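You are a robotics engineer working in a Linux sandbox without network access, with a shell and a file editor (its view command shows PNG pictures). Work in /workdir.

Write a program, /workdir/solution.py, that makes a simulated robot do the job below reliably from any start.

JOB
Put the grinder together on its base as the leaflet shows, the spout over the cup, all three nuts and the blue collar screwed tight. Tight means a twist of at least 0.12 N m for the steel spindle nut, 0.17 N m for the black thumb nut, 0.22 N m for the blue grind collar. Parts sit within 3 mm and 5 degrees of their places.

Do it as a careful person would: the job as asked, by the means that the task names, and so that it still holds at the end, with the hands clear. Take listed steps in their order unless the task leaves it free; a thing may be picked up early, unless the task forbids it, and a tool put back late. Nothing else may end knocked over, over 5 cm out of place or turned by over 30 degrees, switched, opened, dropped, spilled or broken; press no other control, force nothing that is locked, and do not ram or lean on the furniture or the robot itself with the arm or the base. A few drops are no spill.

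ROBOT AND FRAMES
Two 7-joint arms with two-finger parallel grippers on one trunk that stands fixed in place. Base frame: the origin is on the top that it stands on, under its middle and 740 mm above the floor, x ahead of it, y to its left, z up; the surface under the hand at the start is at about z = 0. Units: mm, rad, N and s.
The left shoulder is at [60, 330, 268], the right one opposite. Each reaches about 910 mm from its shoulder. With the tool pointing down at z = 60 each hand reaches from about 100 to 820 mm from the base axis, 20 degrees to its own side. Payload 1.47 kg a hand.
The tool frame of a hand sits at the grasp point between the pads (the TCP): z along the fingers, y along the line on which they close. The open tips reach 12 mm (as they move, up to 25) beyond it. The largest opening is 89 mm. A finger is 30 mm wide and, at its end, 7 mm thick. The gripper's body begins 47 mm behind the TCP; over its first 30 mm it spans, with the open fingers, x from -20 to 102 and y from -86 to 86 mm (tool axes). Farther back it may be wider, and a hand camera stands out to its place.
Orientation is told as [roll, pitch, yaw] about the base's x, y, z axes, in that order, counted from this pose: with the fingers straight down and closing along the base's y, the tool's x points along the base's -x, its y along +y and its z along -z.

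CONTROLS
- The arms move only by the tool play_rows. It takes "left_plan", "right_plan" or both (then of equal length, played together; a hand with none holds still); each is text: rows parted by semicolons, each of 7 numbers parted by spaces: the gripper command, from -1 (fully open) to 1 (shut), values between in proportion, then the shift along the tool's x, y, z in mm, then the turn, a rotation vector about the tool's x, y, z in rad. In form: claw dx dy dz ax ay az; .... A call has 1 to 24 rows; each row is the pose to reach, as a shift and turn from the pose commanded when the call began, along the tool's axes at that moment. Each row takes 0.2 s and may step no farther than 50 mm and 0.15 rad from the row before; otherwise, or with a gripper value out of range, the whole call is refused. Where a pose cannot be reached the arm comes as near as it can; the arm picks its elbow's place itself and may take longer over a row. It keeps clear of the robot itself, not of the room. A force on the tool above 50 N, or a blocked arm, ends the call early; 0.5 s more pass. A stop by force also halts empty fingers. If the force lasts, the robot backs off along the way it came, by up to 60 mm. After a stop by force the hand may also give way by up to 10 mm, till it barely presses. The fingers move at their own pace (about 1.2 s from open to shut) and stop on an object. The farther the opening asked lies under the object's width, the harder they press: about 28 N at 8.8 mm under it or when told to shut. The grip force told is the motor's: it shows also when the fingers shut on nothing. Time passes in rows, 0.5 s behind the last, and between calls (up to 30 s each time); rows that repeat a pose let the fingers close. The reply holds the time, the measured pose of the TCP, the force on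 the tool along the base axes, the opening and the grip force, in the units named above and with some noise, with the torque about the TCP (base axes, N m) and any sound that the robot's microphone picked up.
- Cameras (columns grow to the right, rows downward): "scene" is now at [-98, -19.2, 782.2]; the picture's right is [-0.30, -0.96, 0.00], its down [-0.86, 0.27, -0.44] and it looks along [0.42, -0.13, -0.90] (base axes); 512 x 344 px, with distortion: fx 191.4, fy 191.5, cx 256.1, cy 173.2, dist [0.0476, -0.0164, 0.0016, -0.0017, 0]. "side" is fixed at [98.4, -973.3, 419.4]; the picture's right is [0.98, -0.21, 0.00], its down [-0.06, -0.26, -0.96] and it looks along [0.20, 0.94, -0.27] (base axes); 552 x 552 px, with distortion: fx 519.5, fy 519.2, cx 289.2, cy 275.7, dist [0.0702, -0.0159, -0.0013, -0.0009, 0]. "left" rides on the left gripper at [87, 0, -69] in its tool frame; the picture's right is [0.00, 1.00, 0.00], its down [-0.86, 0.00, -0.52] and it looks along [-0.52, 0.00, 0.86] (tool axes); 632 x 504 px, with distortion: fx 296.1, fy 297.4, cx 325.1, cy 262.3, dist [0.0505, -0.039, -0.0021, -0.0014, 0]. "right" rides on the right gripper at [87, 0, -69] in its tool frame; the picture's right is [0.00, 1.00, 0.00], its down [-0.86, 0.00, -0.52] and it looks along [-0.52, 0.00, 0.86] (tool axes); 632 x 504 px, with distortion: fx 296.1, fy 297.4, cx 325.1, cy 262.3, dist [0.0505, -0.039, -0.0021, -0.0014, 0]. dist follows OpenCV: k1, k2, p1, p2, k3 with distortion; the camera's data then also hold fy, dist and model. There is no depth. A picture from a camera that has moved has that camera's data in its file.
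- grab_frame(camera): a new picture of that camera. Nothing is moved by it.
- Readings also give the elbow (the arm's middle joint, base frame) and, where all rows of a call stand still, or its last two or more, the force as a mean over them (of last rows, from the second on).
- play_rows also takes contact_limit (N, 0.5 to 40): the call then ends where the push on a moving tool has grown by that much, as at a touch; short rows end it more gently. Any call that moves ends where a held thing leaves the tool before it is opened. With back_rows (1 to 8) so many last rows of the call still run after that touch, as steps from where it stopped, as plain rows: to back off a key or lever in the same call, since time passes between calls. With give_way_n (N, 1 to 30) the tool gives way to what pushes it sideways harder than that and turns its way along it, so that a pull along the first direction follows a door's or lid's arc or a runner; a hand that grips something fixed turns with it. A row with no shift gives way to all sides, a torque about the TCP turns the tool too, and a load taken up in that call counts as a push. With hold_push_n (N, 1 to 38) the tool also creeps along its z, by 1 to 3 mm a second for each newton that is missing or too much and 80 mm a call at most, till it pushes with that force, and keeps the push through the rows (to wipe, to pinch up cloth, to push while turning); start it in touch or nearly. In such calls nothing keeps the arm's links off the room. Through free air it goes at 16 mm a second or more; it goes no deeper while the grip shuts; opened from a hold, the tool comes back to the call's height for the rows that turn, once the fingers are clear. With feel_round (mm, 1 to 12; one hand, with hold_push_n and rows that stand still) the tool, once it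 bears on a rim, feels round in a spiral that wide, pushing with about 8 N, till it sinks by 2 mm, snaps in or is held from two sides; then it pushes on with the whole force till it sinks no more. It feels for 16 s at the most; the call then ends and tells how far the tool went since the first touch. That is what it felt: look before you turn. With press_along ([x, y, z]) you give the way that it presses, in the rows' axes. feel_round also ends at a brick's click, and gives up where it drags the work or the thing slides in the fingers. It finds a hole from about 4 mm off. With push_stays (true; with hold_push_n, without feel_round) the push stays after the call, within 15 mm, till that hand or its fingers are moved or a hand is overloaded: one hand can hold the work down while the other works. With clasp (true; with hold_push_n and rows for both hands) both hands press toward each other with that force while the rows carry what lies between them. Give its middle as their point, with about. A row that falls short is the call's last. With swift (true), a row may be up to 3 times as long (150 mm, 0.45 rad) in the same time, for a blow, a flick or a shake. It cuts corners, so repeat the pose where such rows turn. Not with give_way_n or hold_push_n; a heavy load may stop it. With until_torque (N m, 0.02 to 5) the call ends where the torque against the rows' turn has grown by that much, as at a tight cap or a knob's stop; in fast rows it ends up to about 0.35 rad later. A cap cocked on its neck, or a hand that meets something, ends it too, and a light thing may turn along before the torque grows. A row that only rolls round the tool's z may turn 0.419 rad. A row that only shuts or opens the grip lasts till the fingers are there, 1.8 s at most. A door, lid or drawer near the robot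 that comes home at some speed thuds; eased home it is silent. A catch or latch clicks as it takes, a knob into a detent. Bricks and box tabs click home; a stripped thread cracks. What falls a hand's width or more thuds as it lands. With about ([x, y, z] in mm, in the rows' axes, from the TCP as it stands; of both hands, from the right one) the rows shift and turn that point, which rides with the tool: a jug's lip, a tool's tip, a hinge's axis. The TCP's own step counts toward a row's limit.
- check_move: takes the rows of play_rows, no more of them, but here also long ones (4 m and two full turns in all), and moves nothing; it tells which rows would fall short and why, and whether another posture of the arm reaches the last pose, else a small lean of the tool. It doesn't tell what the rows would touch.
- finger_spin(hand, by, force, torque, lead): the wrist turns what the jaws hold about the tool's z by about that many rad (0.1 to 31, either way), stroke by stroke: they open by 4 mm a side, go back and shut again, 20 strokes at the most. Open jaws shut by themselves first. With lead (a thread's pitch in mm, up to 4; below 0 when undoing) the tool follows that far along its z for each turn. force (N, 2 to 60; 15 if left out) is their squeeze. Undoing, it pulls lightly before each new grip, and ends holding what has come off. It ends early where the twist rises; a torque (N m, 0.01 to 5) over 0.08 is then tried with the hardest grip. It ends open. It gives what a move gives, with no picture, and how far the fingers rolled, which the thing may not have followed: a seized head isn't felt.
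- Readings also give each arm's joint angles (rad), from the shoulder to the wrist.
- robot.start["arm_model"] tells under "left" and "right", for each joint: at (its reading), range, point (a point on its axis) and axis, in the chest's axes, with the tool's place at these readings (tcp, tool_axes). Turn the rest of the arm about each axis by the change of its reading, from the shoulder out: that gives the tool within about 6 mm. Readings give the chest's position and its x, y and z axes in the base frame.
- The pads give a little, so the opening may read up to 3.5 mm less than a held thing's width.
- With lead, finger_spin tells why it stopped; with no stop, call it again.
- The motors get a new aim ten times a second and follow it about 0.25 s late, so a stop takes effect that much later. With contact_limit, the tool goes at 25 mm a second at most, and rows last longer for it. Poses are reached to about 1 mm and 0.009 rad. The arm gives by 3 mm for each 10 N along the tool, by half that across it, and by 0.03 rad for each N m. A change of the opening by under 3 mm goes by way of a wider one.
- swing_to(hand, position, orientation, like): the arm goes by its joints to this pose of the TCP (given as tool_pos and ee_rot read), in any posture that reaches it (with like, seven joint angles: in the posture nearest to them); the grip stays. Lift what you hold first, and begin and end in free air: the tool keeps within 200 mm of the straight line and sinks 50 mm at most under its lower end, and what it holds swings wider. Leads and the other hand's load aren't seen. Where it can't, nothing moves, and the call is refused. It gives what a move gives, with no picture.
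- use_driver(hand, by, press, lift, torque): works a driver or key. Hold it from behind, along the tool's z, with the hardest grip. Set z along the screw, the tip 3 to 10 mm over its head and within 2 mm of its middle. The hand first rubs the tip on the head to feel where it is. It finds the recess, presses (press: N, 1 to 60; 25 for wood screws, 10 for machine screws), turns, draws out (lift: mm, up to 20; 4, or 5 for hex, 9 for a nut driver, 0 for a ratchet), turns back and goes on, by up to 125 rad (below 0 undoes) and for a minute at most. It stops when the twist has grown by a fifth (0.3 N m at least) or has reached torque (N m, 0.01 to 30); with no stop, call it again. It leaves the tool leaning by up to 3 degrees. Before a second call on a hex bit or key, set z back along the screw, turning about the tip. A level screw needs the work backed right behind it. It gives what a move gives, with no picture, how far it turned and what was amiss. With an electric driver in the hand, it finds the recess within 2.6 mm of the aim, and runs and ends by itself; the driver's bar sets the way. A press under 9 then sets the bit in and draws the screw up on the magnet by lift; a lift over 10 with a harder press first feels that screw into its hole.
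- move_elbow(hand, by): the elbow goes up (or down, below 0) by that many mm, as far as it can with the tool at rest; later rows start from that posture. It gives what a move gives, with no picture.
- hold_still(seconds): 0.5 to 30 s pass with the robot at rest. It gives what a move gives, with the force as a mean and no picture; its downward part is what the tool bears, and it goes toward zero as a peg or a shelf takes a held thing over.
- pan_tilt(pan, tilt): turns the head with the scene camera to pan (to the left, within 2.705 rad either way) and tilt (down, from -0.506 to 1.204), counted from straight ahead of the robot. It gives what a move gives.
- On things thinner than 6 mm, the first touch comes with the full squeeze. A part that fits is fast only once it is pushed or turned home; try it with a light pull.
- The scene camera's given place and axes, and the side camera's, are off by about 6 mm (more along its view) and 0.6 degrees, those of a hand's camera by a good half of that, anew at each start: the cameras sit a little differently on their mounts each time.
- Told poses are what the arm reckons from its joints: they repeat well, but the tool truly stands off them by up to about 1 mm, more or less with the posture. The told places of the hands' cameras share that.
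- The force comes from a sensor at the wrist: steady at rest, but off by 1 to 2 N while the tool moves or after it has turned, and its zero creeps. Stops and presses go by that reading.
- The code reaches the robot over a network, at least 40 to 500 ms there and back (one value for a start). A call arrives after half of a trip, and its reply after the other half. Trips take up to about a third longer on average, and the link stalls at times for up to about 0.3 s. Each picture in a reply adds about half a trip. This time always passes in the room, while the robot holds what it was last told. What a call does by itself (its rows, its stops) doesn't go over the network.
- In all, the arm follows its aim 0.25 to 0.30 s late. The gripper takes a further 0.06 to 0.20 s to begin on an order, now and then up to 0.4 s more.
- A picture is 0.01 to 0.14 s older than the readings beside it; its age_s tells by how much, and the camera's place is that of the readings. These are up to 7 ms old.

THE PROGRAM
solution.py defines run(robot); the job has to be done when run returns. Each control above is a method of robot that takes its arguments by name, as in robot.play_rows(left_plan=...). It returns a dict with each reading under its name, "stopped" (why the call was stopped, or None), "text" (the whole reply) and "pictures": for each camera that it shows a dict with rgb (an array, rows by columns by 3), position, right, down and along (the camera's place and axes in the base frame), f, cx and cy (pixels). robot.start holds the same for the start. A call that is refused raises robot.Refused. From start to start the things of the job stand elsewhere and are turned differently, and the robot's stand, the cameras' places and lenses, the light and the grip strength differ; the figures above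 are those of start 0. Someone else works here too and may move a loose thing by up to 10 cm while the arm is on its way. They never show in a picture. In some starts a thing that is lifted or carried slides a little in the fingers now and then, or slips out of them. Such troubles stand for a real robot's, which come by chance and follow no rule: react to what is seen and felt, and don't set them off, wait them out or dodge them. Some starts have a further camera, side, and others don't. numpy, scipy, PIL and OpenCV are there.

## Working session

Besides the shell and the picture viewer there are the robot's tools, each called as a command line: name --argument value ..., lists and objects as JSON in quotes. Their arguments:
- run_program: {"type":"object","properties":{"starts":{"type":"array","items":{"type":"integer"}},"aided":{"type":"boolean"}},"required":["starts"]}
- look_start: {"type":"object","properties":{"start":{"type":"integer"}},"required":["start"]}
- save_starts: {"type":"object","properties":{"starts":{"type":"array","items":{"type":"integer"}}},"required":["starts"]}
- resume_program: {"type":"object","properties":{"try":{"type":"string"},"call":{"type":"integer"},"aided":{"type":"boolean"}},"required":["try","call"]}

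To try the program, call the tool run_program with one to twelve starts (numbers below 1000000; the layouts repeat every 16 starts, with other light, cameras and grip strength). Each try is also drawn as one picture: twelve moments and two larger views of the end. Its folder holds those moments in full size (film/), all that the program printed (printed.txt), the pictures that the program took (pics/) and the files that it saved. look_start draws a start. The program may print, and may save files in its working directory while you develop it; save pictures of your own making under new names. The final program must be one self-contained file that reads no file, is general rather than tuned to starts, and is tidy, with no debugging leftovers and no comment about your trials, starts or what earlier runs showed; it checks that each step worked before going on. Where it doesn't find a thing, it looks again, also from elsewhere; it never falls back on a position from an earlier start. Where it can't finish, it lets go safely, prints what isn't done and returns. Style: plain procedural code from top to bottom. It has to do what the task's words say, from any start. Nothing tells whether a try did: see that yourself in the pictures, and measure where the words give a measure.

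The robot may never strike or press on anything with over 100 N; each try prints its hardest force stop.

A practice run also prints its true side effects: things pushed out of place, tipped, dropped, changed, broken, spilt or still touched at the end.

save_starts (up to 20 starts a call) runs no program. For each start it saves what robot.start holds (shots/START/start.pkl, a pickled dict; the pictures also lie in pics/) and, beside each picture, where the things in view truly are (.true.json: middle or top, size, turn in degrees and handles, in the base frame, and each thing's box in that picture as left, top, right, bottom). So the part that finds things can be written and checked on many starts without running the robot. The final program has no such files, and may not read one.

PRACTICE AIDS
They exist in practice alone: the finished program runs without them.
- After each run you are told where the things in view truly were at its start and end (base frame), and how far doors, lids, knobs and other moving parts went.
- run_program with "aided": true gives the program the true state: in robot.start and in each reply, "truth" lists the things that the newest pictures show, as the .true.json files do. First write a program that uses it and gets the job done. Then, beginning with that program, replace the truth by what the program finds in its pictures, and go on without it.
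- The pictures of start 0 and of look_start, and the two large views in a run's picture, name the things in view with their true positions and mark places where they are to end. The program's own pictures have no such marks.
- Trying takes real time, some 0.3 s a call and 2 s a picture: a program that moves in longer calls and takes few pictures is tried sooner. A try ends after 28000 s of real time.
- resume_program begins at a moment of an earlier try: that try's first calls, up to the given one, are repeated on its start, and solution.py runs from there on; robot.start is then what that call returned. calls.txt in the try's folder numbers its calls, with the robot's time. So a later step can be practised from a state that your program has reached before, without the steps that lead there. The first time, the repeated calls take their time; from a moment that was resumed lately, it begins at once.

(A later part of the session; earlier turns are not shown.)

```bash
cd /workdir; cat src/1_head.py; cat src/4_room.py
```

```text
"""Put the grinder together on its base, in the leaflet's order.

The head camera finds the base and the hand cameras find the parts. Each part
is measured from above, gripped, measured again in the fingers, lowered onto
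its seat under a force guard and then checked by its height and by a picture.
Lengths are in mm, angles in rad, forces in N, twists in N m.
"""
import cv2
import numpy as np
from scipy.ndimage import maximum_filter, uniform_filter1d
from scipy.spatial.transform import Rotation

cv2.setNumThreads(1)

# Half of each part's cross-section as (radius, height) corners.
OUTLINE = {
    'cup': [(0, 0), (26, 0), (26, 58), (23.4, 58), (23.4, 3), (0, 3)],
    'bush': [(4.6, 0), (10, 0), (10, 8), (4.6, 8)],
    'sweeper': [(4.6, 0), (23, 0), (23, 3), (10, 3), (10, 10), (4.6, 10)],
    'cone': [(4.6, 0), (15.5, 0), (9.5, 18), (4.6, 18)],
    'worm': [(4.6, 0), (10, 0), (10, 12), (4.6, 12)],
    'spindle nut': [(3.2, 0), (7.2, 0), (7.2, 3), (10.2, 3), (10.2, 13), (3.2, 13)],
    'housing': [(24.8, 0), (29, 0), (29, 56), (25.2, 56)],
    'thumb nut': [(3.2, 0), (8.7, 0), (8.7, 3), (11.8, 3), (11.8, 15), (3.2, 15)],
    'ring': [(17, 0), (24, 0), (24, 30), (28.5, 30), (28.5, 38), (17.5, 38), (13.7, 18)],
    'collar': [(30, 0), (33.6, 0), (33.6, 18), (27, 18), (27, 32), (21.5, 32), (21.5, 14), (30, 14)],
    'seal': [(17.8, 0), (21, 0), (21, 8), (24.5, 8), (24.5, 16), (17.8, 16)],
    'hopper': [(14.5, 0), (17, 0), (17, 12), (22, 12), (29, 30), (29, 68),
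               (26.8, 68), (26.8, 34), (22, 34), (14.5, 14)],
    'guard': [(0, 0), (7, 0), (7, 24), (0, 24), (0, 0), (20.5, 0), (25, 0), (25, 4), (20.5, 4), (20.5, 0)],
    'lid': [(0, 0), (26, 0), (26, 7), (29, 7), (29, 11), (9, 11), (9, 25), (0, 25)],
    'spindle': [(0, 84.7), (3.9, 84.7), (3.9, 129.7), (3.1, 129.7), (3.1, 141.7), (0, 141.7)],
    'stud': [(0, 78.7), (3.1, 78.7), (3.1, 97), (0, 97)],
}
# The rings (radius, height) that show best from above; the colour is read just inside the first.
RINGS = {
    'cup': [(26, 58), (23.4, 58)],
    'bush': [(10, 8), (4.6, 8)],
    'sweeper': [(10, 10), (4.6, 10), (23, 3)],
    'cone': [(9.5, 18), (4.6, 18), (15, 1)],
    'worm': [(10, 12), (4.6, 12)],
    'spindle nut': [(10.2, 13), (3.2, 13)],
    'housing': [(29, 56), (25.2, 56)],
    'thumb nut': [(11.8, 15), (3.2, 15)],
    'ring': [(28.5, 38), (17.5, 38), (13.7, 18)],
    'collar': [(27, 32), (21.5, 32), (33.6, 18)],
    'seal': [(24.5, 16), (17.8, 16)],
    'hopper': [(28, 68), (28, 32), (22, 34), (22, 12), (16, 13)],
    'guard': [(25, 4), (20.5, 4), (7, 24)],
    'lid': [(29, 11)],
}
# Colour against the table as logarithms: brightness, redness, blueness, and the spread of the brightness.
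TINT = {
    'cup': (-0.5, 0.44, -0.37, 0.3),
    'bush': (-0.3, 0.22, -1.0, 0.45),
    'sweeper': (0.18, 0.01, 0.0, 0.15),
    'cone': (0.05, -0.02, 0.05, 0.35),
    'worm': (-0.3, -0.57, -0.36, 0.3),
    'spindle nut': (0.0, -0.02, 0.04, 0.3),
    'housing': (0.08, -0.03, 0.05, 0.25),
    'thumb nut': (-0.96, -0.01, 0.04, 0.25),
    'ring': (-0.65, -0.04, 0.07, 0.2),
    'collar': (-0.5, -0.39, 0.46, 0.3),
    'seal': (-1.0, 0.94, -0.03, 0.3),
    'hopper': (-0.07, 0.02, -0.02, 0.15),
    'guard': (-0.12, 0.21, -1.0, 0.3),
    'lid': (-1.12, 0.0, 0.03, 0.25),
}
EITHER_WAY_UP = ('bush', 'worm')
# Parts that fall back when let go half turned over, and the lean at which they lie on their side.
TURNED_OVER_BY_HALVES = {'collar': 1.99, 'cone': 1.89}
BOX_HALF = np.array([49.5, 84.6])
BOX_TOP = 78.7
BOX_ROUND = 7.7
STUD_OFFSET = 66.0
CUP_OFFSET = 83.0

# Where the fingers take each part: its width there, and the fingertips' height over its foot.
GRIP = {
    'cup': (52, 38), 'bush': (20, 2), 'sweeper': (46, 0.8), 'cone': (31, 1.5), 'worm': (21, 2.5),
    'spindle nut': (21, 4), 'housing': (59, 34), 'thumb nut': (24, 8), 'ring': (57, 31),
    'collar': (54, 21), 'seal': (49, 9.5), 'hopper': (58, 48), 'guard': (14, 17), 'lid': (18, 13),
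}
# The leaflet's steps: the part, its seat on the base (toward the back, to the left), the height of its foot
# where it enters and where it rests, and the part that it enters where that is not the base.
STEPS = [
    ('cup', (-CUP_OFFSET, 0), 14, 9, None),
    ('bush', (0, 0), 143, 84, None),
    ('sweeper', (0, 0), 143, 92, None),
    ('cone', (0, 0), 143, 102, None),
    ('worm', (0, 0), 143, 120, None),
    ('spindle nut', (0, 0), 143, 138.6, None),
    ('housing', (0, 0), 146, 78, None),
    ('thumb nut', (0, STUD_OFFSET), 98, 92.3, None),
    ('thumb nut', (0, -STUD_OFFSET), 98, 92.3, None),
    ('ring', (0, 0), 146, 104, 'housing'),
    ('collar', (0, 0), 146, 134.5, 'ring'),
    ('seal', (0, 0), 160, 152, 'collar'),
    ('hopper', (0, 0), 168, 156, 'seal'),
    ('guard', (0, 0), 224, 190, 'hopper'),
    ('lid', (0, 0), 224, 217, 'hopper'),
]
# Pitch, the height of the foot once screwed home, and the twist asked for.
THREAD = {'spindle nut': (1, 132.3, 0.12), 'thumb nut': (1, 85.3, 0.17), 'collar': (2, 128, 0.22)}

SHOULDER = {'left': np.array([60.0, 330.0]), 'right': np.array([60.0, -330.0])}
INWARD = {'left': -1, 'right': 1}
OPEN = 88.8
HIGH = 330.0
NEAREST = 160.0
FARTHEST_IN = 1.3
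CAMERA_OUT = 87.0
TCP_IN_CAMERA = np.array([0, 38.8, 104.0])
LOOK_BACK = 57.0
TILTS = (-0.6, -0.45, -0.3, -0.15, 0, 0.3, 0.5, 0.7, 0.9, 1.1, 1.3)
SLIDES = np.arange(-8, 88) / 4
# Survey views: the bearing from the shoulder (inward counts up), the reach and the tool's tilt.
SURVEY = [(1.25, 280, 0), (0.45, 470, 0.3), (0.2, 280, 0), (-0.8, 280, 0)]
MORE_VIEWS = [(1.45, 230, 0), (0.85, 430, 0.3), (0.7, 250, 0), (-0.25, 470, 0.3), (-0.3, 250, 0), (-1.4, 250, 0)]

job = {}


# ---------------------------------------------------------------- room
# Obstacles are upright cylinders: rows of x, y, radius and top. A stance of a
# hand is x, y, z of the TCP, the bearing of its camera, and its tilt that way.

def part_cylinders(kind, pose):
    radius = np.hypot(radius_of(kind), np.sin(pose[4]) * height_of(kind) / 2)
    cylinders = [(*middle(kind, pose)[:2], radius, hull(kind, pose)[:, 2].max())]
    if kind == 'housing':
        limbs = [(0, y, 12) for y in (-68, -44, 44, 68)] + [(-61, 0, 22), (-42, 0, 22)]
        cylinders += [(x, y, 16, z) for x, y, z in to_world(pose, limbs)]
    return np.array(cylinders)


def grinder_cylinders():
    box = [(x, y, 12, BOX_TOP) for x in np.linspace(-39, 39, 5) for y in np.linspace(-74, 74, 9)]
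    box += [(-CUP_OFFSET, 0, 42, 14), (0, 0, 24, 84.7), (0, 0, 5, 143)]
    box += [(0, side * STUD_OFFSET, 5, 98) for side in (-1, 1)]
    fitted = [part_cylinders(kind, upright(seat, z)) for kind, seat, z in job['fitted']]
    cylinders = np.concatenate([box, *fitted])
    return np.c_[to_world(job['base'], with_z(cylinders[:, :2], 0))[:, :2], cylinders[:, 2:]]


def robot_cylinders():
    feet = [(*shoulder, radius, top) for shoulder in SHOULDER.values() for radius, top in ((63, 15), (46, 300))]
    return np.array([*feet, (0, 0, 30, 500)])


def clearance(points, cylinders):
    points = points.reshape(-1, 1, 3)
    beside = np.linalg.norm(points[..., :2] - cylinders[:, :2], axis=-1) - cylinders[:, 2]
    return np.maximum(beside, points[..., 2] - cylinders[:, 3]).min()


def behind_base(points):
    return to_local(job['base'], points)[..., 0]


def leaflet_height(points):
    """The leaflet leans back behind the base: its height under these points, below zero in front of it."""
    return np.minimum(1.5 * (behind_base(points) - 190), 270)


def near_wall(points):
    return behind_base(points).max() > 395


def tool_axes(stance):
    cos, sin = unit(stance[3])
    return np.array([[cos, sin, 0], [sin, -cos, 0], [0, 0, -1]]) @ turn([0, stance[4], 0])


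def tip_length(gap):
    """How far the fingertips reach beyond the TCP at this opening."""
    return np.sqrt(55 ** 2 - (gap / 2 - 9) ** 2) - 30


def hand_points(stance, gap):
    """Points on the fingers, the gripper's body, the camera and the wrist."""
    tip = tip_length(gap)
    fingers = [(x, side * (gap / 2 + out), z) for x in (-15, 0, 15) for side in (-1, 1)
               for out, z in ((0, tip), (7, tip), (14, tip - 20), (27, tip - 46), (42, -47))]
    camera = [(x, y, -47) for x in (40, 60, 80, 102) for y in (-22, 0, 22)]
    wrist = [with_z(48 * AROUND[::4], z) for z in (-120, -165, -210, -255)]
    body = with_z(AROUND[::4] * (38, 55), -77)
    plug = [(-54, y, -80) for y in (-20, 0, 20)]
    return np.concatenate([fingers, camera, body, plug, *wrist]) @ tool_axes(stance).T + stance[:3]


def load_points(stance):
    return (job['load']['foot'] + job['load']['shape']) @ tool_axes(stance).T + stance[:3]


def carrying(hand):
    return job['load'] is not None and job['load']['hand'] == hand


def headroom(hand, stance):
    """The lowest TCP height at which the hand and its load pass well over everything there."""
    points = hand_points(stance, job['opening'][hand])
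    if carrying(hand):
        points = np.concatenate([points, load_points(stance)])
    cylinders = grinder_cylinders()
    near = np.linalg.norm(points[:, None, :2] - cylinders[:, :2], axis=-1) < cylinders[:, 2] + 20
    under = np.maximum((near * cylinders[:, 3]).max(-1), leaflet_height(points)).clip(height_of('hopper'))
    return stance[2] + (under + 14 - points[:, 2]).max()


def loose_parts():
    """Give each loose part the best sighting that overlaps no better one. A fallen part may lean on another."""
    wanted, parts, taken = list(job['loose']), [], np.array([(0, 0, 0, 0)])
    for _, kind, pose in sorted(job['sightings'], key=lambda sighting: -sighting[0]):
        if kind in wanted:
            own = part_cylinders(kind, pose)
            gaps = np.linalg.norm(own[:, None, :2] - taken[:, :2], axis=-1) - taken[:, 2]
            if (gaps - own[:, None, 2] * (kind not in job['fallen'])).min() > -5:
                wanted.remove(kind)
                parts.append((kind, pose))
                taken = np.concatenate([taken, own])
    return parts


def obstacles(but_at=(np.inf, np.inf)):
    """Everything on the table except the part at this place."""
    parts = [part_cylinders(kind, pose) for kind, pose in loose_parts() if apart(kind, pose, but_at) > 15]
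    return np.concatenate([grinder_cylinders(), robot_cylinders(), *parts])


# ---------------------------------------------------------------- moving

def command(control, **arguments):
    reply = getattr(job['robot'], control)(**arguments)
    open('replies.txt', 'a').write(f"\n>>> {control} {str(arguments)[:1800]}\n{reply['text']}\n")  # dev
    if 'clock' in reply:
        job['readings'] = reply
    if reply.get('stopped'): note('  stop', control, reply['stopped'][:150])  # dev
    if 'sound' in reply['text'] or 'microphone' in reply['text']: note('  SOUND', [l for l in reply['text'].split('\n') if 'sound' in l or 'micro' in l])  # dev
    return reply


def reading(hand, name):
    return np.array(job['readings'][f'{hand}_{name}'], float)


def tool_now(hand):
    axes = Rotation.from_euler('xyz', reading(hand, 'ee_rot')).as_matrix() * (-1, 1, -1)
    return reading(hand, 'tool_pos'), axes


def stance_now(hand):
    position, axes = tool_now(hand)
    return np.array([*position, heading(axes[:, 1]) + np.pi / 2, np.arcsin(axes[2, 0])])


def plan_text(hand, moves):
    claw = np.clip(1 - 2 * job['opening'][hand] / OPEN, -1, 1)
    return {f'{hand}_plan': '; '.join(' '.join(f'{value:.4f}' for value in (claw, *move)) for move in moves)}


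def moves_to(hand, stances):
    position, axes = tool_now(hand)
    return [(*(stance[:3] - position) @ axes, *Rotation.from_matrix(axes.T @ tool_axes(stance)).as_rotvec())
            for stance in stances]


def play(hand, moves, **guards):
    return command('play_rows', **plan_text(hand, moves), **guards)['stopped']


def stay(hand, **guards):
    return play(hand, np.zeros((2, 6)), **guards)


def set_fingers(hand, gap):
    job['opening'][hand] = gap
    stay(hand)


def come_to(hand, stance, within):
    miss = stance_now(hand) - stance
    return np.linalg.norm(miss[:3]) < within and abs(wrap(miss[3])) < within / 60


def follow(hand, stances, step=42, **guards):
    """Go through the stances in straight lines, as far as the arm can. Returns why it was stopped, if it was."""
    while True:
        corners = np.array([stance_now(hand), *stances])
        corners[:, 3] = np.unwrap(corners[:, 3])
        path = []
        for start, end in zip(corners, corners[1:]):
            rows = max(np.linalg.norm((end - start)[:3]) / step, np.linalg.norm((end - start)[3:]) / 0.13)
            path += list(np.linspace(start, end, int(rows) + 2)[1:])
        piece, stances = path[:23], path[23:]
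        stopped = play(hand, moves_to(hand, piece + piece[-1:]), **guards)
        if stopped or not stances or not come_to(hand, piece[-1], 30):
            return stopped


def lower(hand, stance, limit=4):
    """Go gently down to the stance, or till something is touched."""
    follow(hand, [stance], step=6, contact_limit=limit)


def at_height(stance, z):
    return np.array([stance[0], stance[1], z, stance[3], stance[4]])


def drawn_back(stance, by):
    return np.r_[stance[:3] - by * tool_axes(stance)[:, 2], stance[3:]]


def bearing(hand, xy):
    return heading(xy[:2] - SHOULDER[hand])


def reach_to(hand, xy):
    return np.linalg.norm(xy[:2] - SHOULDER[hand])


def nearer_hand(xy):
    return min(SHOULDER, key=lambda hand: reach_to(hand, xy))


def wrist_reach(hand, stance):
    return reach_to(hand, stance[:3] - 280 * tool_axes(stance)[:, 2])


def arc(hand, start, goal):
    """Stances from start to goal round the shoulder, the way that the wrist can roll."""
    ends = np.array([[bearing(hand, end), reach_to(hand, end), end[2], wrap(end[3] - bearing(hand, end)), end[4]]
                     for end in (start, goal)])
    roll = -INWARD[hand] * reading(hand, 'joint angles')[6]
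    ends[0, 3] = roll + wrap(ends[0, 3] - roll)
    sweep, stretch, _, twist, lean = ends[1] - ends[0]
    count = int(max(np.hypot(sweep * ends[:, 1].max(), stretch) / 36, np.hypot(sweep + twist, lean) / 0.125)) + 2
    return np.array([(*SHOULDER[hand] + reach * unit(angle), z, angle + roll, tilt)
                     for angle, reach, z, roll, tilt in np.linspace(*ends, count)])


def round_the_cup(path):
    """The same way, bent so that it does not cross the cup."""
    u, v, _ = to_local(job['base'], path[:, :3]).T
    if job['fitted'] and u[0] < -CUP_OFFSET / 2 < u[-1]:
        side = np.sign(v[np.argmin(abs(u + CUP_OFFSET))])
        berth = np.sqrt(np.maximum(75 ** 2 - (u + CUP_OFFSET) ** 2, 0))
        v[1:-1] = np.where(berth > 0, side * np.maximum(side * v, berth), v)[1:-1]
        path[:, :2] = to_world(job['base'], np.c_[u, v, u])[:, :2]
    return path


def out_to(hand, stance, reach):
    """The stance, moved away from the shoulder if it is nearer than this."""
    return np.r_[SHOULDER[hand] + max(reach_to(hand, stance), reach) * unit(bearing(hand, stance)), stance[2:]]


def route(hand, goal):
    """Stances from here to the goal that pass over everything. A load is carried no higher than it needs.

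    There is no room for the hand right under the shoulder, so it goes in and out of there on a slant.
    """
    now = stance_now(hand)
    path = arc(hand, out_to(hand, now, NEAREST), out_to(hand, goal, NEAREST))
    if carrying(hand):
        path = round_the_cup(path)
        path[1:-1, 2] = 0
    needed = np.maximum(maximum_filter([headroom(hand, stance) for stance in path], 3), path[:, 2])
    path[:, 2] = np.minimum(np.maximum.accumulate(needed), np.maximum.accumulate(needed[::-1])[::-1])
    if reach_to(hand, now) < NEAREST:
        path = np.r_[[drawn_back(now, 25)], path]
    elif path[0, 2] < now[2] + 3:
        path = path[1:]
    return [*path, goal] if np.linalg.norm((path[-1] - goal)[:3]) > 1 else [*path[:-1], goal]


def in_reach(hand, stances):
    stances = stances[:-3][::len(stances) // 20 + 1] + stances[-3:]
    try:
        text = command('check_move', **plan_text(hand, moves_to(hand, stances)))['text']
    except job['robot'].Refused:
        return False
    if 'fall short' in text: note('  check', stances[-1], text[:200])  # dev
    return 'fall short' not in text


def ranked(options):
    """The stances of (merit, stance) options, the best first."""
    return [stance for _, stance in sorted(options, key=lambda option: -option[0])]


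def first_in_reach(hand, stances):
    """The first of the stances that the arm can come to, or None. Those like one that fails are passed over."""
    for _ in range(25):
        if stances and in_reach(hand, route(hand, drawn_back(stances[0], 25)) + [drawn_back(stances[0], 5)]):
            return stances[0]
        stances = [stance for stance in stances if (abs(stance - stances[0]) > (60, 60, 60, 0.5, 0.1)).any()]
    return None


def travel(hand, goal):
    """Returns whether the hand came to the goal. An arm that falls short is straightened and sent once more."""
    for again in (False, True):
        if again:
            straighten(hand)
        if follow(hand, route(hand, goal)):
            return False
        if come_to(hand, goal, 6):
            return True
        note('  travel miss', hand, goal, stance_now(hand) - goal, reading(hand, 'joint angles'))  # dev
    return False


def descend(hand, stance):
    """Come down to a stance from over everything, ready to stop at a touch."""
    above = out_to(hand, stance, NEAREST)
    travel(hand, at_height(above, max(headroom(hand, above), stance[2])))
    follow(hand, [stance], step=12, contact_limit=8)


def swing(hand, stance):
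    """Go by the joints to a stance in free air, ending with the elbow up. Returns whether that was possible."""
    reach = reach_to(hand, stance)
    like = [INWARD[hand] * bearing(hand, stance), np.interp(reach, (150, 370, 700), (-0.8, -0.25, 1.0)), 0,
            np.interp(reach, (150, 370, 700), (2.9, 2.4, 0.9)), 0, 1,
            -INWARD[hand] * wrap(stance[3] - bearing(hand, stance))]
    orientation = Rotation.from_matrix(tool_axes(stance) * (-1, 1, -1)).as_euler('xyz')
    try:
        return not command('swing_to', hand=hand, position=stance[:3].tolist(), orientation=orientation.tolist(),
                           like=[float(angle) for angle in like])['stopped']
    except job['robot'].Refused:
        note('  swing refused', hand, stance)  # dev
        return False


def straighten(hand):
    """Bring the elbow back to the top, high over the table, at an easy reach and away from the trunk."""
    stance = stance_now(hand)
    inward = min(INWARD[hand] * bearing(hand, stance), FARTHEST_IN)
    stance[:2] = high_stance(hand, inward, np.clip(reach_to(hand, stance), 235, 620))[:2]
    stance[4] *= carrying(hand)
    stance[2] = max(stance[2], headroom(hand, stance) + 50)
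    before = reading(hand, 'joint angles')  # dev
    follow(hand, route(hand, stance))
    swing(hand, stance)
    note('  straighten', before, reading(hand, 'joint angles'))  # dev


def tidy_elbow(hand):
    """Straighten an arm whose elbow has wandered. Returns whether it had."""
    wandered = abs(reading(hand, 'joint angles')[[2, 4]]).max() > 0.4
    if wandered:
        straighten(hand)
    return wandered


def high_stance(hand, inward, reach, tilt=0.0):
    angle = INWARD[hand] * inward
    return np.array([*SHOULDER[hand] + reach * unit(angle), HIGH, angle, tilt])


def clear_of_wall(hand, inward, reach):
    """Whether the hand can swing out to this bearing without coming near the wall."""
    return not any(near_wall(hand_points(high_stance(hand, angle, reach), OPEN)) for angle in np.linspace(1, inward, 9))


def parking(hand):
    inward = next((angle for angle in np.arange(-0.7, 1, 0.2) if clear_of_wall(hand, angle, 260)), 1)
    return high_stance(hand, inward, 260)


def park(hand):
    goal = parking(hand)
    if np.linalg.norm((stance_now(hand) - goal)[:3]) > 20:
        job['opening'][hand] = OPEN
        if not (travel(hand, goal) or travel(hand, goal)):
            raise RuntimeError(f'the {hand} arm cannot be moved out of the way')
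        tidy_elbow(hand)


def take_turn(hand):
    park('left' if hand == 'right' else 'right')
    tidy_elbow(hand)
```

```bash
cd /workdir; sed -n 1,330p src/5_job.py
```

```text
# ---------------------------------------------------------------- looking

def picture(hand, tag=''):
    """A hand camera's picture, its place tied to the TCP's reading so that both share the arm's errors."""
    raw = command('grab_frame', camera=hand)['pictures'][hand]
    keep(tag, hand, raw)  # dev
    pic = develop(raw)
    pic['eye'] = reading(hand, 'tool_pos') - pic['axes'] @ TCP_IN_CAMERA
    return remount(pic, job['mount'][hand])


def look_stance(hand, xy, yaw, z, back=LOOK_BACK):
    """A stance, at least this high, from which the camera looks steeply down on a place."""
    place = xy - back * unit(yaw)
    place = SHOULDER[hand] + max(reach_to(hand, place), 225) * unit(bearing(hand, place))
    stance = np.array([*place, z, yaw, 0])
    return at_height(stance, max(z, headroom(hand, stance)))


def find_base_roughly():
    pic = develop(job['robot'].start['pictures']['scene'])
    for pan, tilt in ((0, 1.1), (0.6, 1.0), (-0.6, 1.0), (0, 0.7), (None, None)):
        score, pose = sight_base(pic, np.array([375, 0]), 600)
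        note('scene base', score, pose)  # dev
        if score > 0.45:
            return pose
        if pan is not None:
            command('pan_tilt', pan=pan, tilt=tilt)
            pic = develop(command('grab_frame', camera='scene')['pictures']['scene'])
    raise RuntimeError('the base was not found')


def fit_base(pic, spans=(4, 3, 2, 1.5, 1.5)):
    """Update the base's pose from a picture. Returns whether its outline showed there.

    A housing in the fingers hides one edge of the box, so the studs are used as well.
    """
    edges = studded_box_edges if job['load'] and job['load']['kind'] == 'housing' else box_edges
    pose, quality = fit([pic], edges, job['base'], [3, 3, 0, 0, 0, 0.03], spans)
    note('  base', (pose - job['base'])[[0, 1, 5]] * (1, 1, 57.3), round(quality, 2))  # dev
    if quality > 0.5:
        job['base'] = pose
    return quality > 0.5


def find_base(hand):
    """Look for the base from high above the place where it was last seen."""
    for aside in (0, 1.2, -1.2):
        xy = job['base'][:2]
        travel(hand, look_stance(hand, xy, bearing(hand, xy) + aside, HIGH))
        pic = picture(hand, 'findbase')
        score, pose = sight_base(pic, xy, 240)
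        note('  sight base', score, pose)  # dev
        if score > 0.3:
            before = job['base']
            job['base'] = upright(pose, 0, before[5] + wrap(2 * (pose[5] - before[5])) / 2)
            if fit_base(pic, (8, 5, 3, 2, 2)) or score > 0.55:
                return
            job['base'] = before
    raise RuntimeError('the base is not to be seen')


def calibrate(hand):
    """Find how the camera sits on its mount from two pairs of opposite views of the bare base."""
    pics = []
    for quarter, (back, z) in enumerate(2 * [(LOOK_BACK, 215), (10, 185)]):
        yaw = bearing(hand, job['base']) + (quarter - 1.5) * np.pi / 2
        travel(hand, np.array([*job['base'][:2] - back * unit(yaw), z, yaw, 0]))
        pics.append(picture(hand, 'cal'))
    slack = [5, 5, 0, 0, 0, 0.05, 3, 3, 3, 0.01, 0.01, 0.01]
    rough = [fit(pics, box_edges, np.r_[job['base'], shift, np.zeros(3)], slack, (20, 14, 10, 7, 5, 3))[0]
             for shift in (np.zeros(3), *4 * np.eye(3), *-4 * np.eye(3))]
    numbers, quality = best(fit(pics, bare_base_edges, start, slack, (4, 3, 2, 1.5, 1.5)) for start in rough)
    note('calibrated', hand, numbers * np.r_[1, 1, 1, 1, 1, 57.3, 1, 1, 1, 1e3, 1e3, 1e3], quality)  # dev
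    if quality > 0.55:
        job['base'], job['mount'][hand] = numbers[:6], numbers[6:]
    return quality > 0.55


def trust(kind, xy):
    """What a sighting counts for at a place: less by the leaflet and where it came to nothing, none out of reach."""
    behind = behind_base(with_z(xy, 0))
    if behind > 320 or xy[0] < -20 or reach_to(nearer_hand(xy), xy) > 780:
        return 0
    doubts = [share for name, place, share in job['misses'] if name == kind and np.linalg.norm(place - xy) < 15]
    return np.prod(doubts) * (0.7 if behind > 200 else 1)


def fallen_sightings(pic, kind, centre, reach):
    """What may be this part, fallen on the table or on the base, where nothing else is known to be in the picture."""
    known = [part_cylinders(name, pose) for name, pose in loose_parts()
             if name != kind and merit_of(pose) > 0.8 * sure_merit(name)]
    known = np.concatenate([*known, grinder_cylinders() - (0, 0, 3, 3), robot_cylinders()])

    def open_to_view(spot):
        ray = np.linspace(spot + (0, 0, 4), pic['eye'], 80)
        return behind_base(spot) < 203 and trust(kind, spot[:2]) > 0.3 and clearance(ray, known) > 3

    on_table = likely_spots(pic, kind, centre, reach, 0)
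    on_base = likely_spots(pic, kind, job['base'][:2], 100, BOX_TOP)
    on_base = on_base[(abs(to_local(job['base'], on_base)[:, :2]) < BOX_HALF).all(-1)]
    spots = [*filter(open_to_view, on_table)][:3] + [*filter(open_to_view, on_base)][:1]
    sightings = [sight_fallen([pic], kind, spot, 4) for spot in spots]
    return [(merit, kind, pose) for (merit, _, pose), spot in zip(sightings, spots)
            if open_to_view(with_z(middle(kind, pose)[:2], spot[2]))]


def remember(sightings):
    """Weigh new sightings by their places and keep those that still count. Returns these."""
    weighed = [(merit * trust(kind, middle(kind, pose)[:2]), kind, pose) for merit, kind, pose in sightings]
    kept = [(merit, kind, pose) for merit, kind, pose in weighed if merit > 0.55 * sure_merit(kind)]
    job['sightings'] += kept
    return kept


def take_stock(pic, centre, reach):
    """Add what a picture shows about a place to the sightings; older ones in plain view count for less."""
    fixed = np.concatenate([grinder_cylinders(), robot_cylinders()])

    def in_view(kind, pose):
        radius, z = RINGS[kind][0]
        rim = to_world(pose, with_z(radius * AROUND, z))
        ray = np.linspace(rim.mean(0), pic['eye'], 50)
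        return (abs(pose[:2] - centre).max() < reach - radius and clearance(np.r_[ray, [pose[:3]]], fixed) > 0
                and in_frame(pic, project(pic, rim), True).all())

    job['sightings'] = [(merit * (0.8 if in_view(kind, pose) else 1), kind, pose)
                        for merit, kind, pose in job['sightings']]
    standing = sight_parts(pic, dict.fromkeys(job['loose']), centre, reach)
    fresh = remember([(merit, kind, pose) for merit, kind, pose in standing if in_view(kind, pose)])
    for kind in job['fallen'].intersection(job['loose']):
        fresh += remember(fallen_sightings(pic, kind, centre, reach))
    return fresh


def merit_of(pose):
    return next(merit for merit, _, sighted in job['sightings'] if sighted is pose)


def sure_merit(kind):
    """A sighting this good is no chance likeness. The clear hopper never shows well."""
    return 0.24 if kind == 'hopper' else 0.4


def forget(xy, within):
    job['sightings'] = [(merit, kind, pose) for merit, kind, pose in job['sightings'] if apart(kind, pose, xy) > within]


def look_round(hand, stance):
    job['opening'][hand] = OPEN
    travel(hand, stance)
    pic = picture(hand, 'survey')
    take_stock(pic, pic['eye'][:2] + 0.4 * pic['eye'][2] * pic['axes'][:2, 2], 440)


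def views(hand, listed):
    """The listed survey views, drawn in or left out where they would come near the leaflet or the wall."""
    stances = []
    for inward, reach, tilt in listed:
        while reach > 250 and behind_base(high_stance(hand, inward, reach + CAMERA_OUT)[:3]) > 270:
            reach -= 20
        if clear_of_wall(hand, inward, reach):
            stances.append(high_stance(hand, inward, reach, tilt))
    return stances


def look_over(xy):
    """Take stock of the table round a place from high above it."""
    hand = nearer_hand(xy)
    tilt = 0.3 * (reach_to(hand, xy) > 400)
    inward = min(INWARD[hand] * bearing(hand, xy), FARTHEST_IN)
    take_turn(hand)
    for stance in views(hand, [(inward, np.clip(reach_to(hand, xy) + 20 - 250 * tilt, 250, 560), tilt)]):
        look_round(hand, stance)


def places_of(kind, share=0.0):
    """The poses of the loose parts of a kind that were seen with this share of a sure merit."""
    return [pose for name, pose in loose_parts() if name == kind and merit_of(pose) > share * sure_merit(kind)]


def search(kind, near):
    """Look for a part from one view after another, the nearest to a place first, till it is fairly seen."""
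    for hand in sorted(SHOULDER, key=lambda hand: reach_to(hand, near)):
        for stance in sorted(views(hand, SURVEY + MORE_VIEWS), key=lambda view: np.linalg.norm(view[:2] - near)):
            if places_of(kind, 0.8):
                return
            take_turn(hand)
            look_round(hand, stance)


def whereabouts(kind, near):
    """Where a loose part is believed to be. One that is not seen standing anywhere may have fallen."""
    for _ in range(2):
        if kind in job['fallen'] or not places_of(kind):
            search(kind, near)
        if places_of(kind):
            return min(places_of(kind, 0.7) or places_of(kind), key=lambda pose: apart(kind, pose, near))
        job['fallen'].add(kind)
    raise RuntimeError(f'the {kind} was not found')


# ---------------------------------------------------------------- picking up

def hold_on(kind, pose, yaw):
    """The width of a part where a hand with this bearing takes it, and the place for the fingers' lowest point."""
    if not toppled(pose):
        return GRIP[kind][0], pose[:3] + (0, 0, GRIP[kind][1])
    across = unit(yaw + np.pi / 2)
    sides = hull(kind, pose)[:, :2] @ across
    band = to_world(pose, (0, 0, np.mean([z for r, z in OUTLINE[kind] if r == radius_of(kind)])))
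    band[:2] += across * ((sides.min() + sides.max()) / 2 - band[:2] @ across)
    width = 2 * radius_of(kind) if kind == 'housing' else np.ptp(sides)
    return width, with_z(band[:2], max(band[2] - 9, lowest(kind, pose) + 2))


def opening_for(kind, pose, yaw=0.0):
    """Close by an arm's foot the fingers have to open wide, to pass on either side of it."""
    return OPEN if reach_to(nearer_hand(pose), pose) < 112 else min(hold_on(kind, pose, yaw)[0] + 16, OPEN)


def grip_stance(kind, pose, yaw, tilt):
    """The stance that puts the pads on a part. A hand that tilts takes it near the fingertips' lower corner."""
    width, place = hold_on(kind, pose, yaw)
    side = np.sign(tilt) or int(toppled(pose))
    stance = np.array([*place[:2] - 6 * side * np.cos(2 * tilt) * unit(yaw), place[2] - abs(side), yaw, tilt])
    stance[:3] -= tool_axes(stance) @ (-15 * side, 0, tip_length(width))
    return stance


def within_tilts(tilt):
    return np.clip(tilt, min(TILTS), max(TILTS))


def level_tilt(kind, pose, grip):
    """The tilt to which the hand has to go from this grip to stand the part upright. Held by its ends, it cannot."""
    axis = axes_of(pose)[:, 2]
    if abs(axis[:2] @ unit(grip[3] + np.pi / 2)) > 0.1:
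        return None
    lean = np.arctan2(axis[:2] @ unit(grip[3]) + 1e-6, axis[2])
    if kind in TURNED_OVER_BY_HALVES and abs(lean) > 2.6:
        lean = lean % (2 * np.pi) - TURNED_OVER_BY_HALVES[kind]
    return grip[4] + (lean % np.pi if kind in EITHER_WAY_UP and lean < -1 else lean)


def grips_for(hand, kind, pose):
    """Grips on a part, the best first. Room counts, and a plumb hand, though near its own foot it has to tilt."""
    xy = middle(kind, pose)[:2]
    around, out = obstacles(xy), bearing(hand, xy)
    around = around[around[:, 3] > lowest(kind, pose) + 2]
    liked = pose[5] if kind == 'housing' else out + 0.5 * wrap(job['base'][5] - out)
    rolls = np.arange(-3, 3.01, 0.2)
    if abs(np.sin(pose[4])) > 0.1:
        rolls = wrap(pose[5] - out + np.pi / 2 * np.arange(0, 4, 1 + (kind == 'housing'))).clip(-3.04, 3.04)
    tipping = np.arctan2(2 * max(r for r, z in OUTLINE[kind] if z == 0), height_of(kind))
    rights_itself = 0 if kind in TURNED_OVER_BY_HALVES else tipping / 2
    floor, options = max(lowest(kind, pose) - 1, 0), []
    for tilt in TILTS:
        for roll in rolls:
            grip = grip_stance(kind, pose, out + roll, tilt)
            points = hand_points(grip, opening_for(kind, pose, grip[3]))
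            level, room = level_tilt(kind, pose, grip), clearance(points, around)
            if room > -7 and wrist_reach(hand, grip) > 212 and points[:, 2].min() > floor and not near_wall(points):
                merit = min(room, 14) + 8 * min(room, 0) - 2 * abs(wrap(out + roll - liked))
                merit += 0.2 * np.clip((points[:, 2] - leaflet_height(points)).min(), -50, 30)
                merit -= 12 * abs(tilt) + 8 * (tilt != 0)
                merit -= 55 if level is None else 55 * max(abs(level - within_tilts(level)) - rights_itself, 0)
                merit -= sum(8 + 20 * (abs(wrap(failed[3] - grip[3])) < 0.5) for failed in job['failed_grips']
                             if failed[4] == tilt and np.linalg.norm((failed - grip)[:2]) < 40)
                options.append((merit, grip))
    return ranked(options)


def close_look(hand, kind, pose, yaws, back):
    """A picture from over a part, at the first bearing that has room, and higher where the arm cannot come in."""
    xy, top = middle(kind, pose)[:2], hull(kind, pose)[:, 2].max()
    for yaw in [*yaws, *bearing(hand, xy) + np.array([0, 0.7, -0.7, 1.4, -1.4])]:
        stance = look_stance(hand, xy, yaw, top + 85, back)
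        points = hand_points(stance, OPEN)
        if clearance(points, robot_cylinders()) > 10 and not near_wall(points):
            break
    aside = np.linalg.norm(stance[:2] + CAMERA_OUT * unit(stance[3]) - xy) + radius_of(kind)
    stance[2] = max(stance[2], top + 1.5 * aside - 60)
    travel(hand, stance)
    if tidy_elbow(hand):
        travel(hand, stance)
    return picture(hand, 'close ' + kind)


def examine(hand, kind, pose, pic):
    """How a fallen part lies, from a picture of it and two more of its ends, or None if it is not that part."""
    place = middle(kind, pose)
    for _ in range(2):
        yaw = pose[5] if on_its_side(pose) else bearing(hand, place) + np.pi / 2
        pics = [pic] + [close_look(hand, kind, pose, yaw + end + np.array([0, 0.6, -0.6]), 0) for end in (0, np.pi)]
        merit, _, pose = sight_fallen(pics, kind, with_z(place[:2], BOX_TOP * (place[2] > BOX_TOP)), 8)
        note('  examined', round(merit, 2), middle(kind, pose), 'lean', round(pose[4] * 57.3), 'lowest', round(lowest(kind, pose), 1))  # dev
        if merit < 0.7 * sure_merit(kind) or not on_its_side(pose) or abs(np.sin(pose[5] - yaw)) < 0.5:
            break
    if 'truth' in job: note('    truth', [(t['centre'], t['tilt']) for t in job['truth'] if t['name'].startswith(NAME[kind])])  # dev
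    rivals = [merit_of(other) for name, other in loose_parts() if name != kind and apart(name, other, place[:2]) < 12]
    if merit < max([0.95 * sure_merit(kind), *rivals]) or lowest(kind, pose) < -5:
        return None
    if kind == 'cup' and on_its_side(pose):
        pose = dark_end_as_mouth(pics, pose)
    forget(place[:2], 20)
    pose[2] -= lowest(kind, pose) * (lowest(kind, pose) < 2)
    job['sightings'].append((max(merit, sure_merit(kind) + 0.1), kind, pose))
    return pose


def approach(kind):
    """Bring a hand over a loose part and see it from close by. Returns the hand, the part's pose and a grip."""
    near = job['base'][:2]
    for _ in range(20):
        pose = whereabouts(kind, near)
        near = middle(kind, pose)[:2]
        hand = nearer_hand(near)
        take_turn(hand)
        job['opening'][hand] = OPEN if kind in job['fallen'] else opening_for(kind, pose)
        pic = close_look(hand, kind, pose, [grip[3] for grip in grips_for(hand, kind, pose) if grip[4] == 0], LOOK_BACK)
        forget(near, 20)
        fresh = take_stock(pic, near, 150)
        note('  close', near, [(round(m, 2), k, (middle(k, p)[:2] - near).round(1).tolist(), round(p[2]), round(p[4] * 57.3)) for m, k, p in sorted(fresh, key=lambda s: -s[0]) if np.linalg.norm(p[:2] - near) < 30 or k == kind][:4])  # dev
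        if kind in job['fallen']:
            seen = [(place, merit) for merit, name, place in fresh if name == kind and apart(kind, place, near) < 60]
            pose = examine(hand, kind, best([(pose, 0), *seen])[0], pic)
        else:
```

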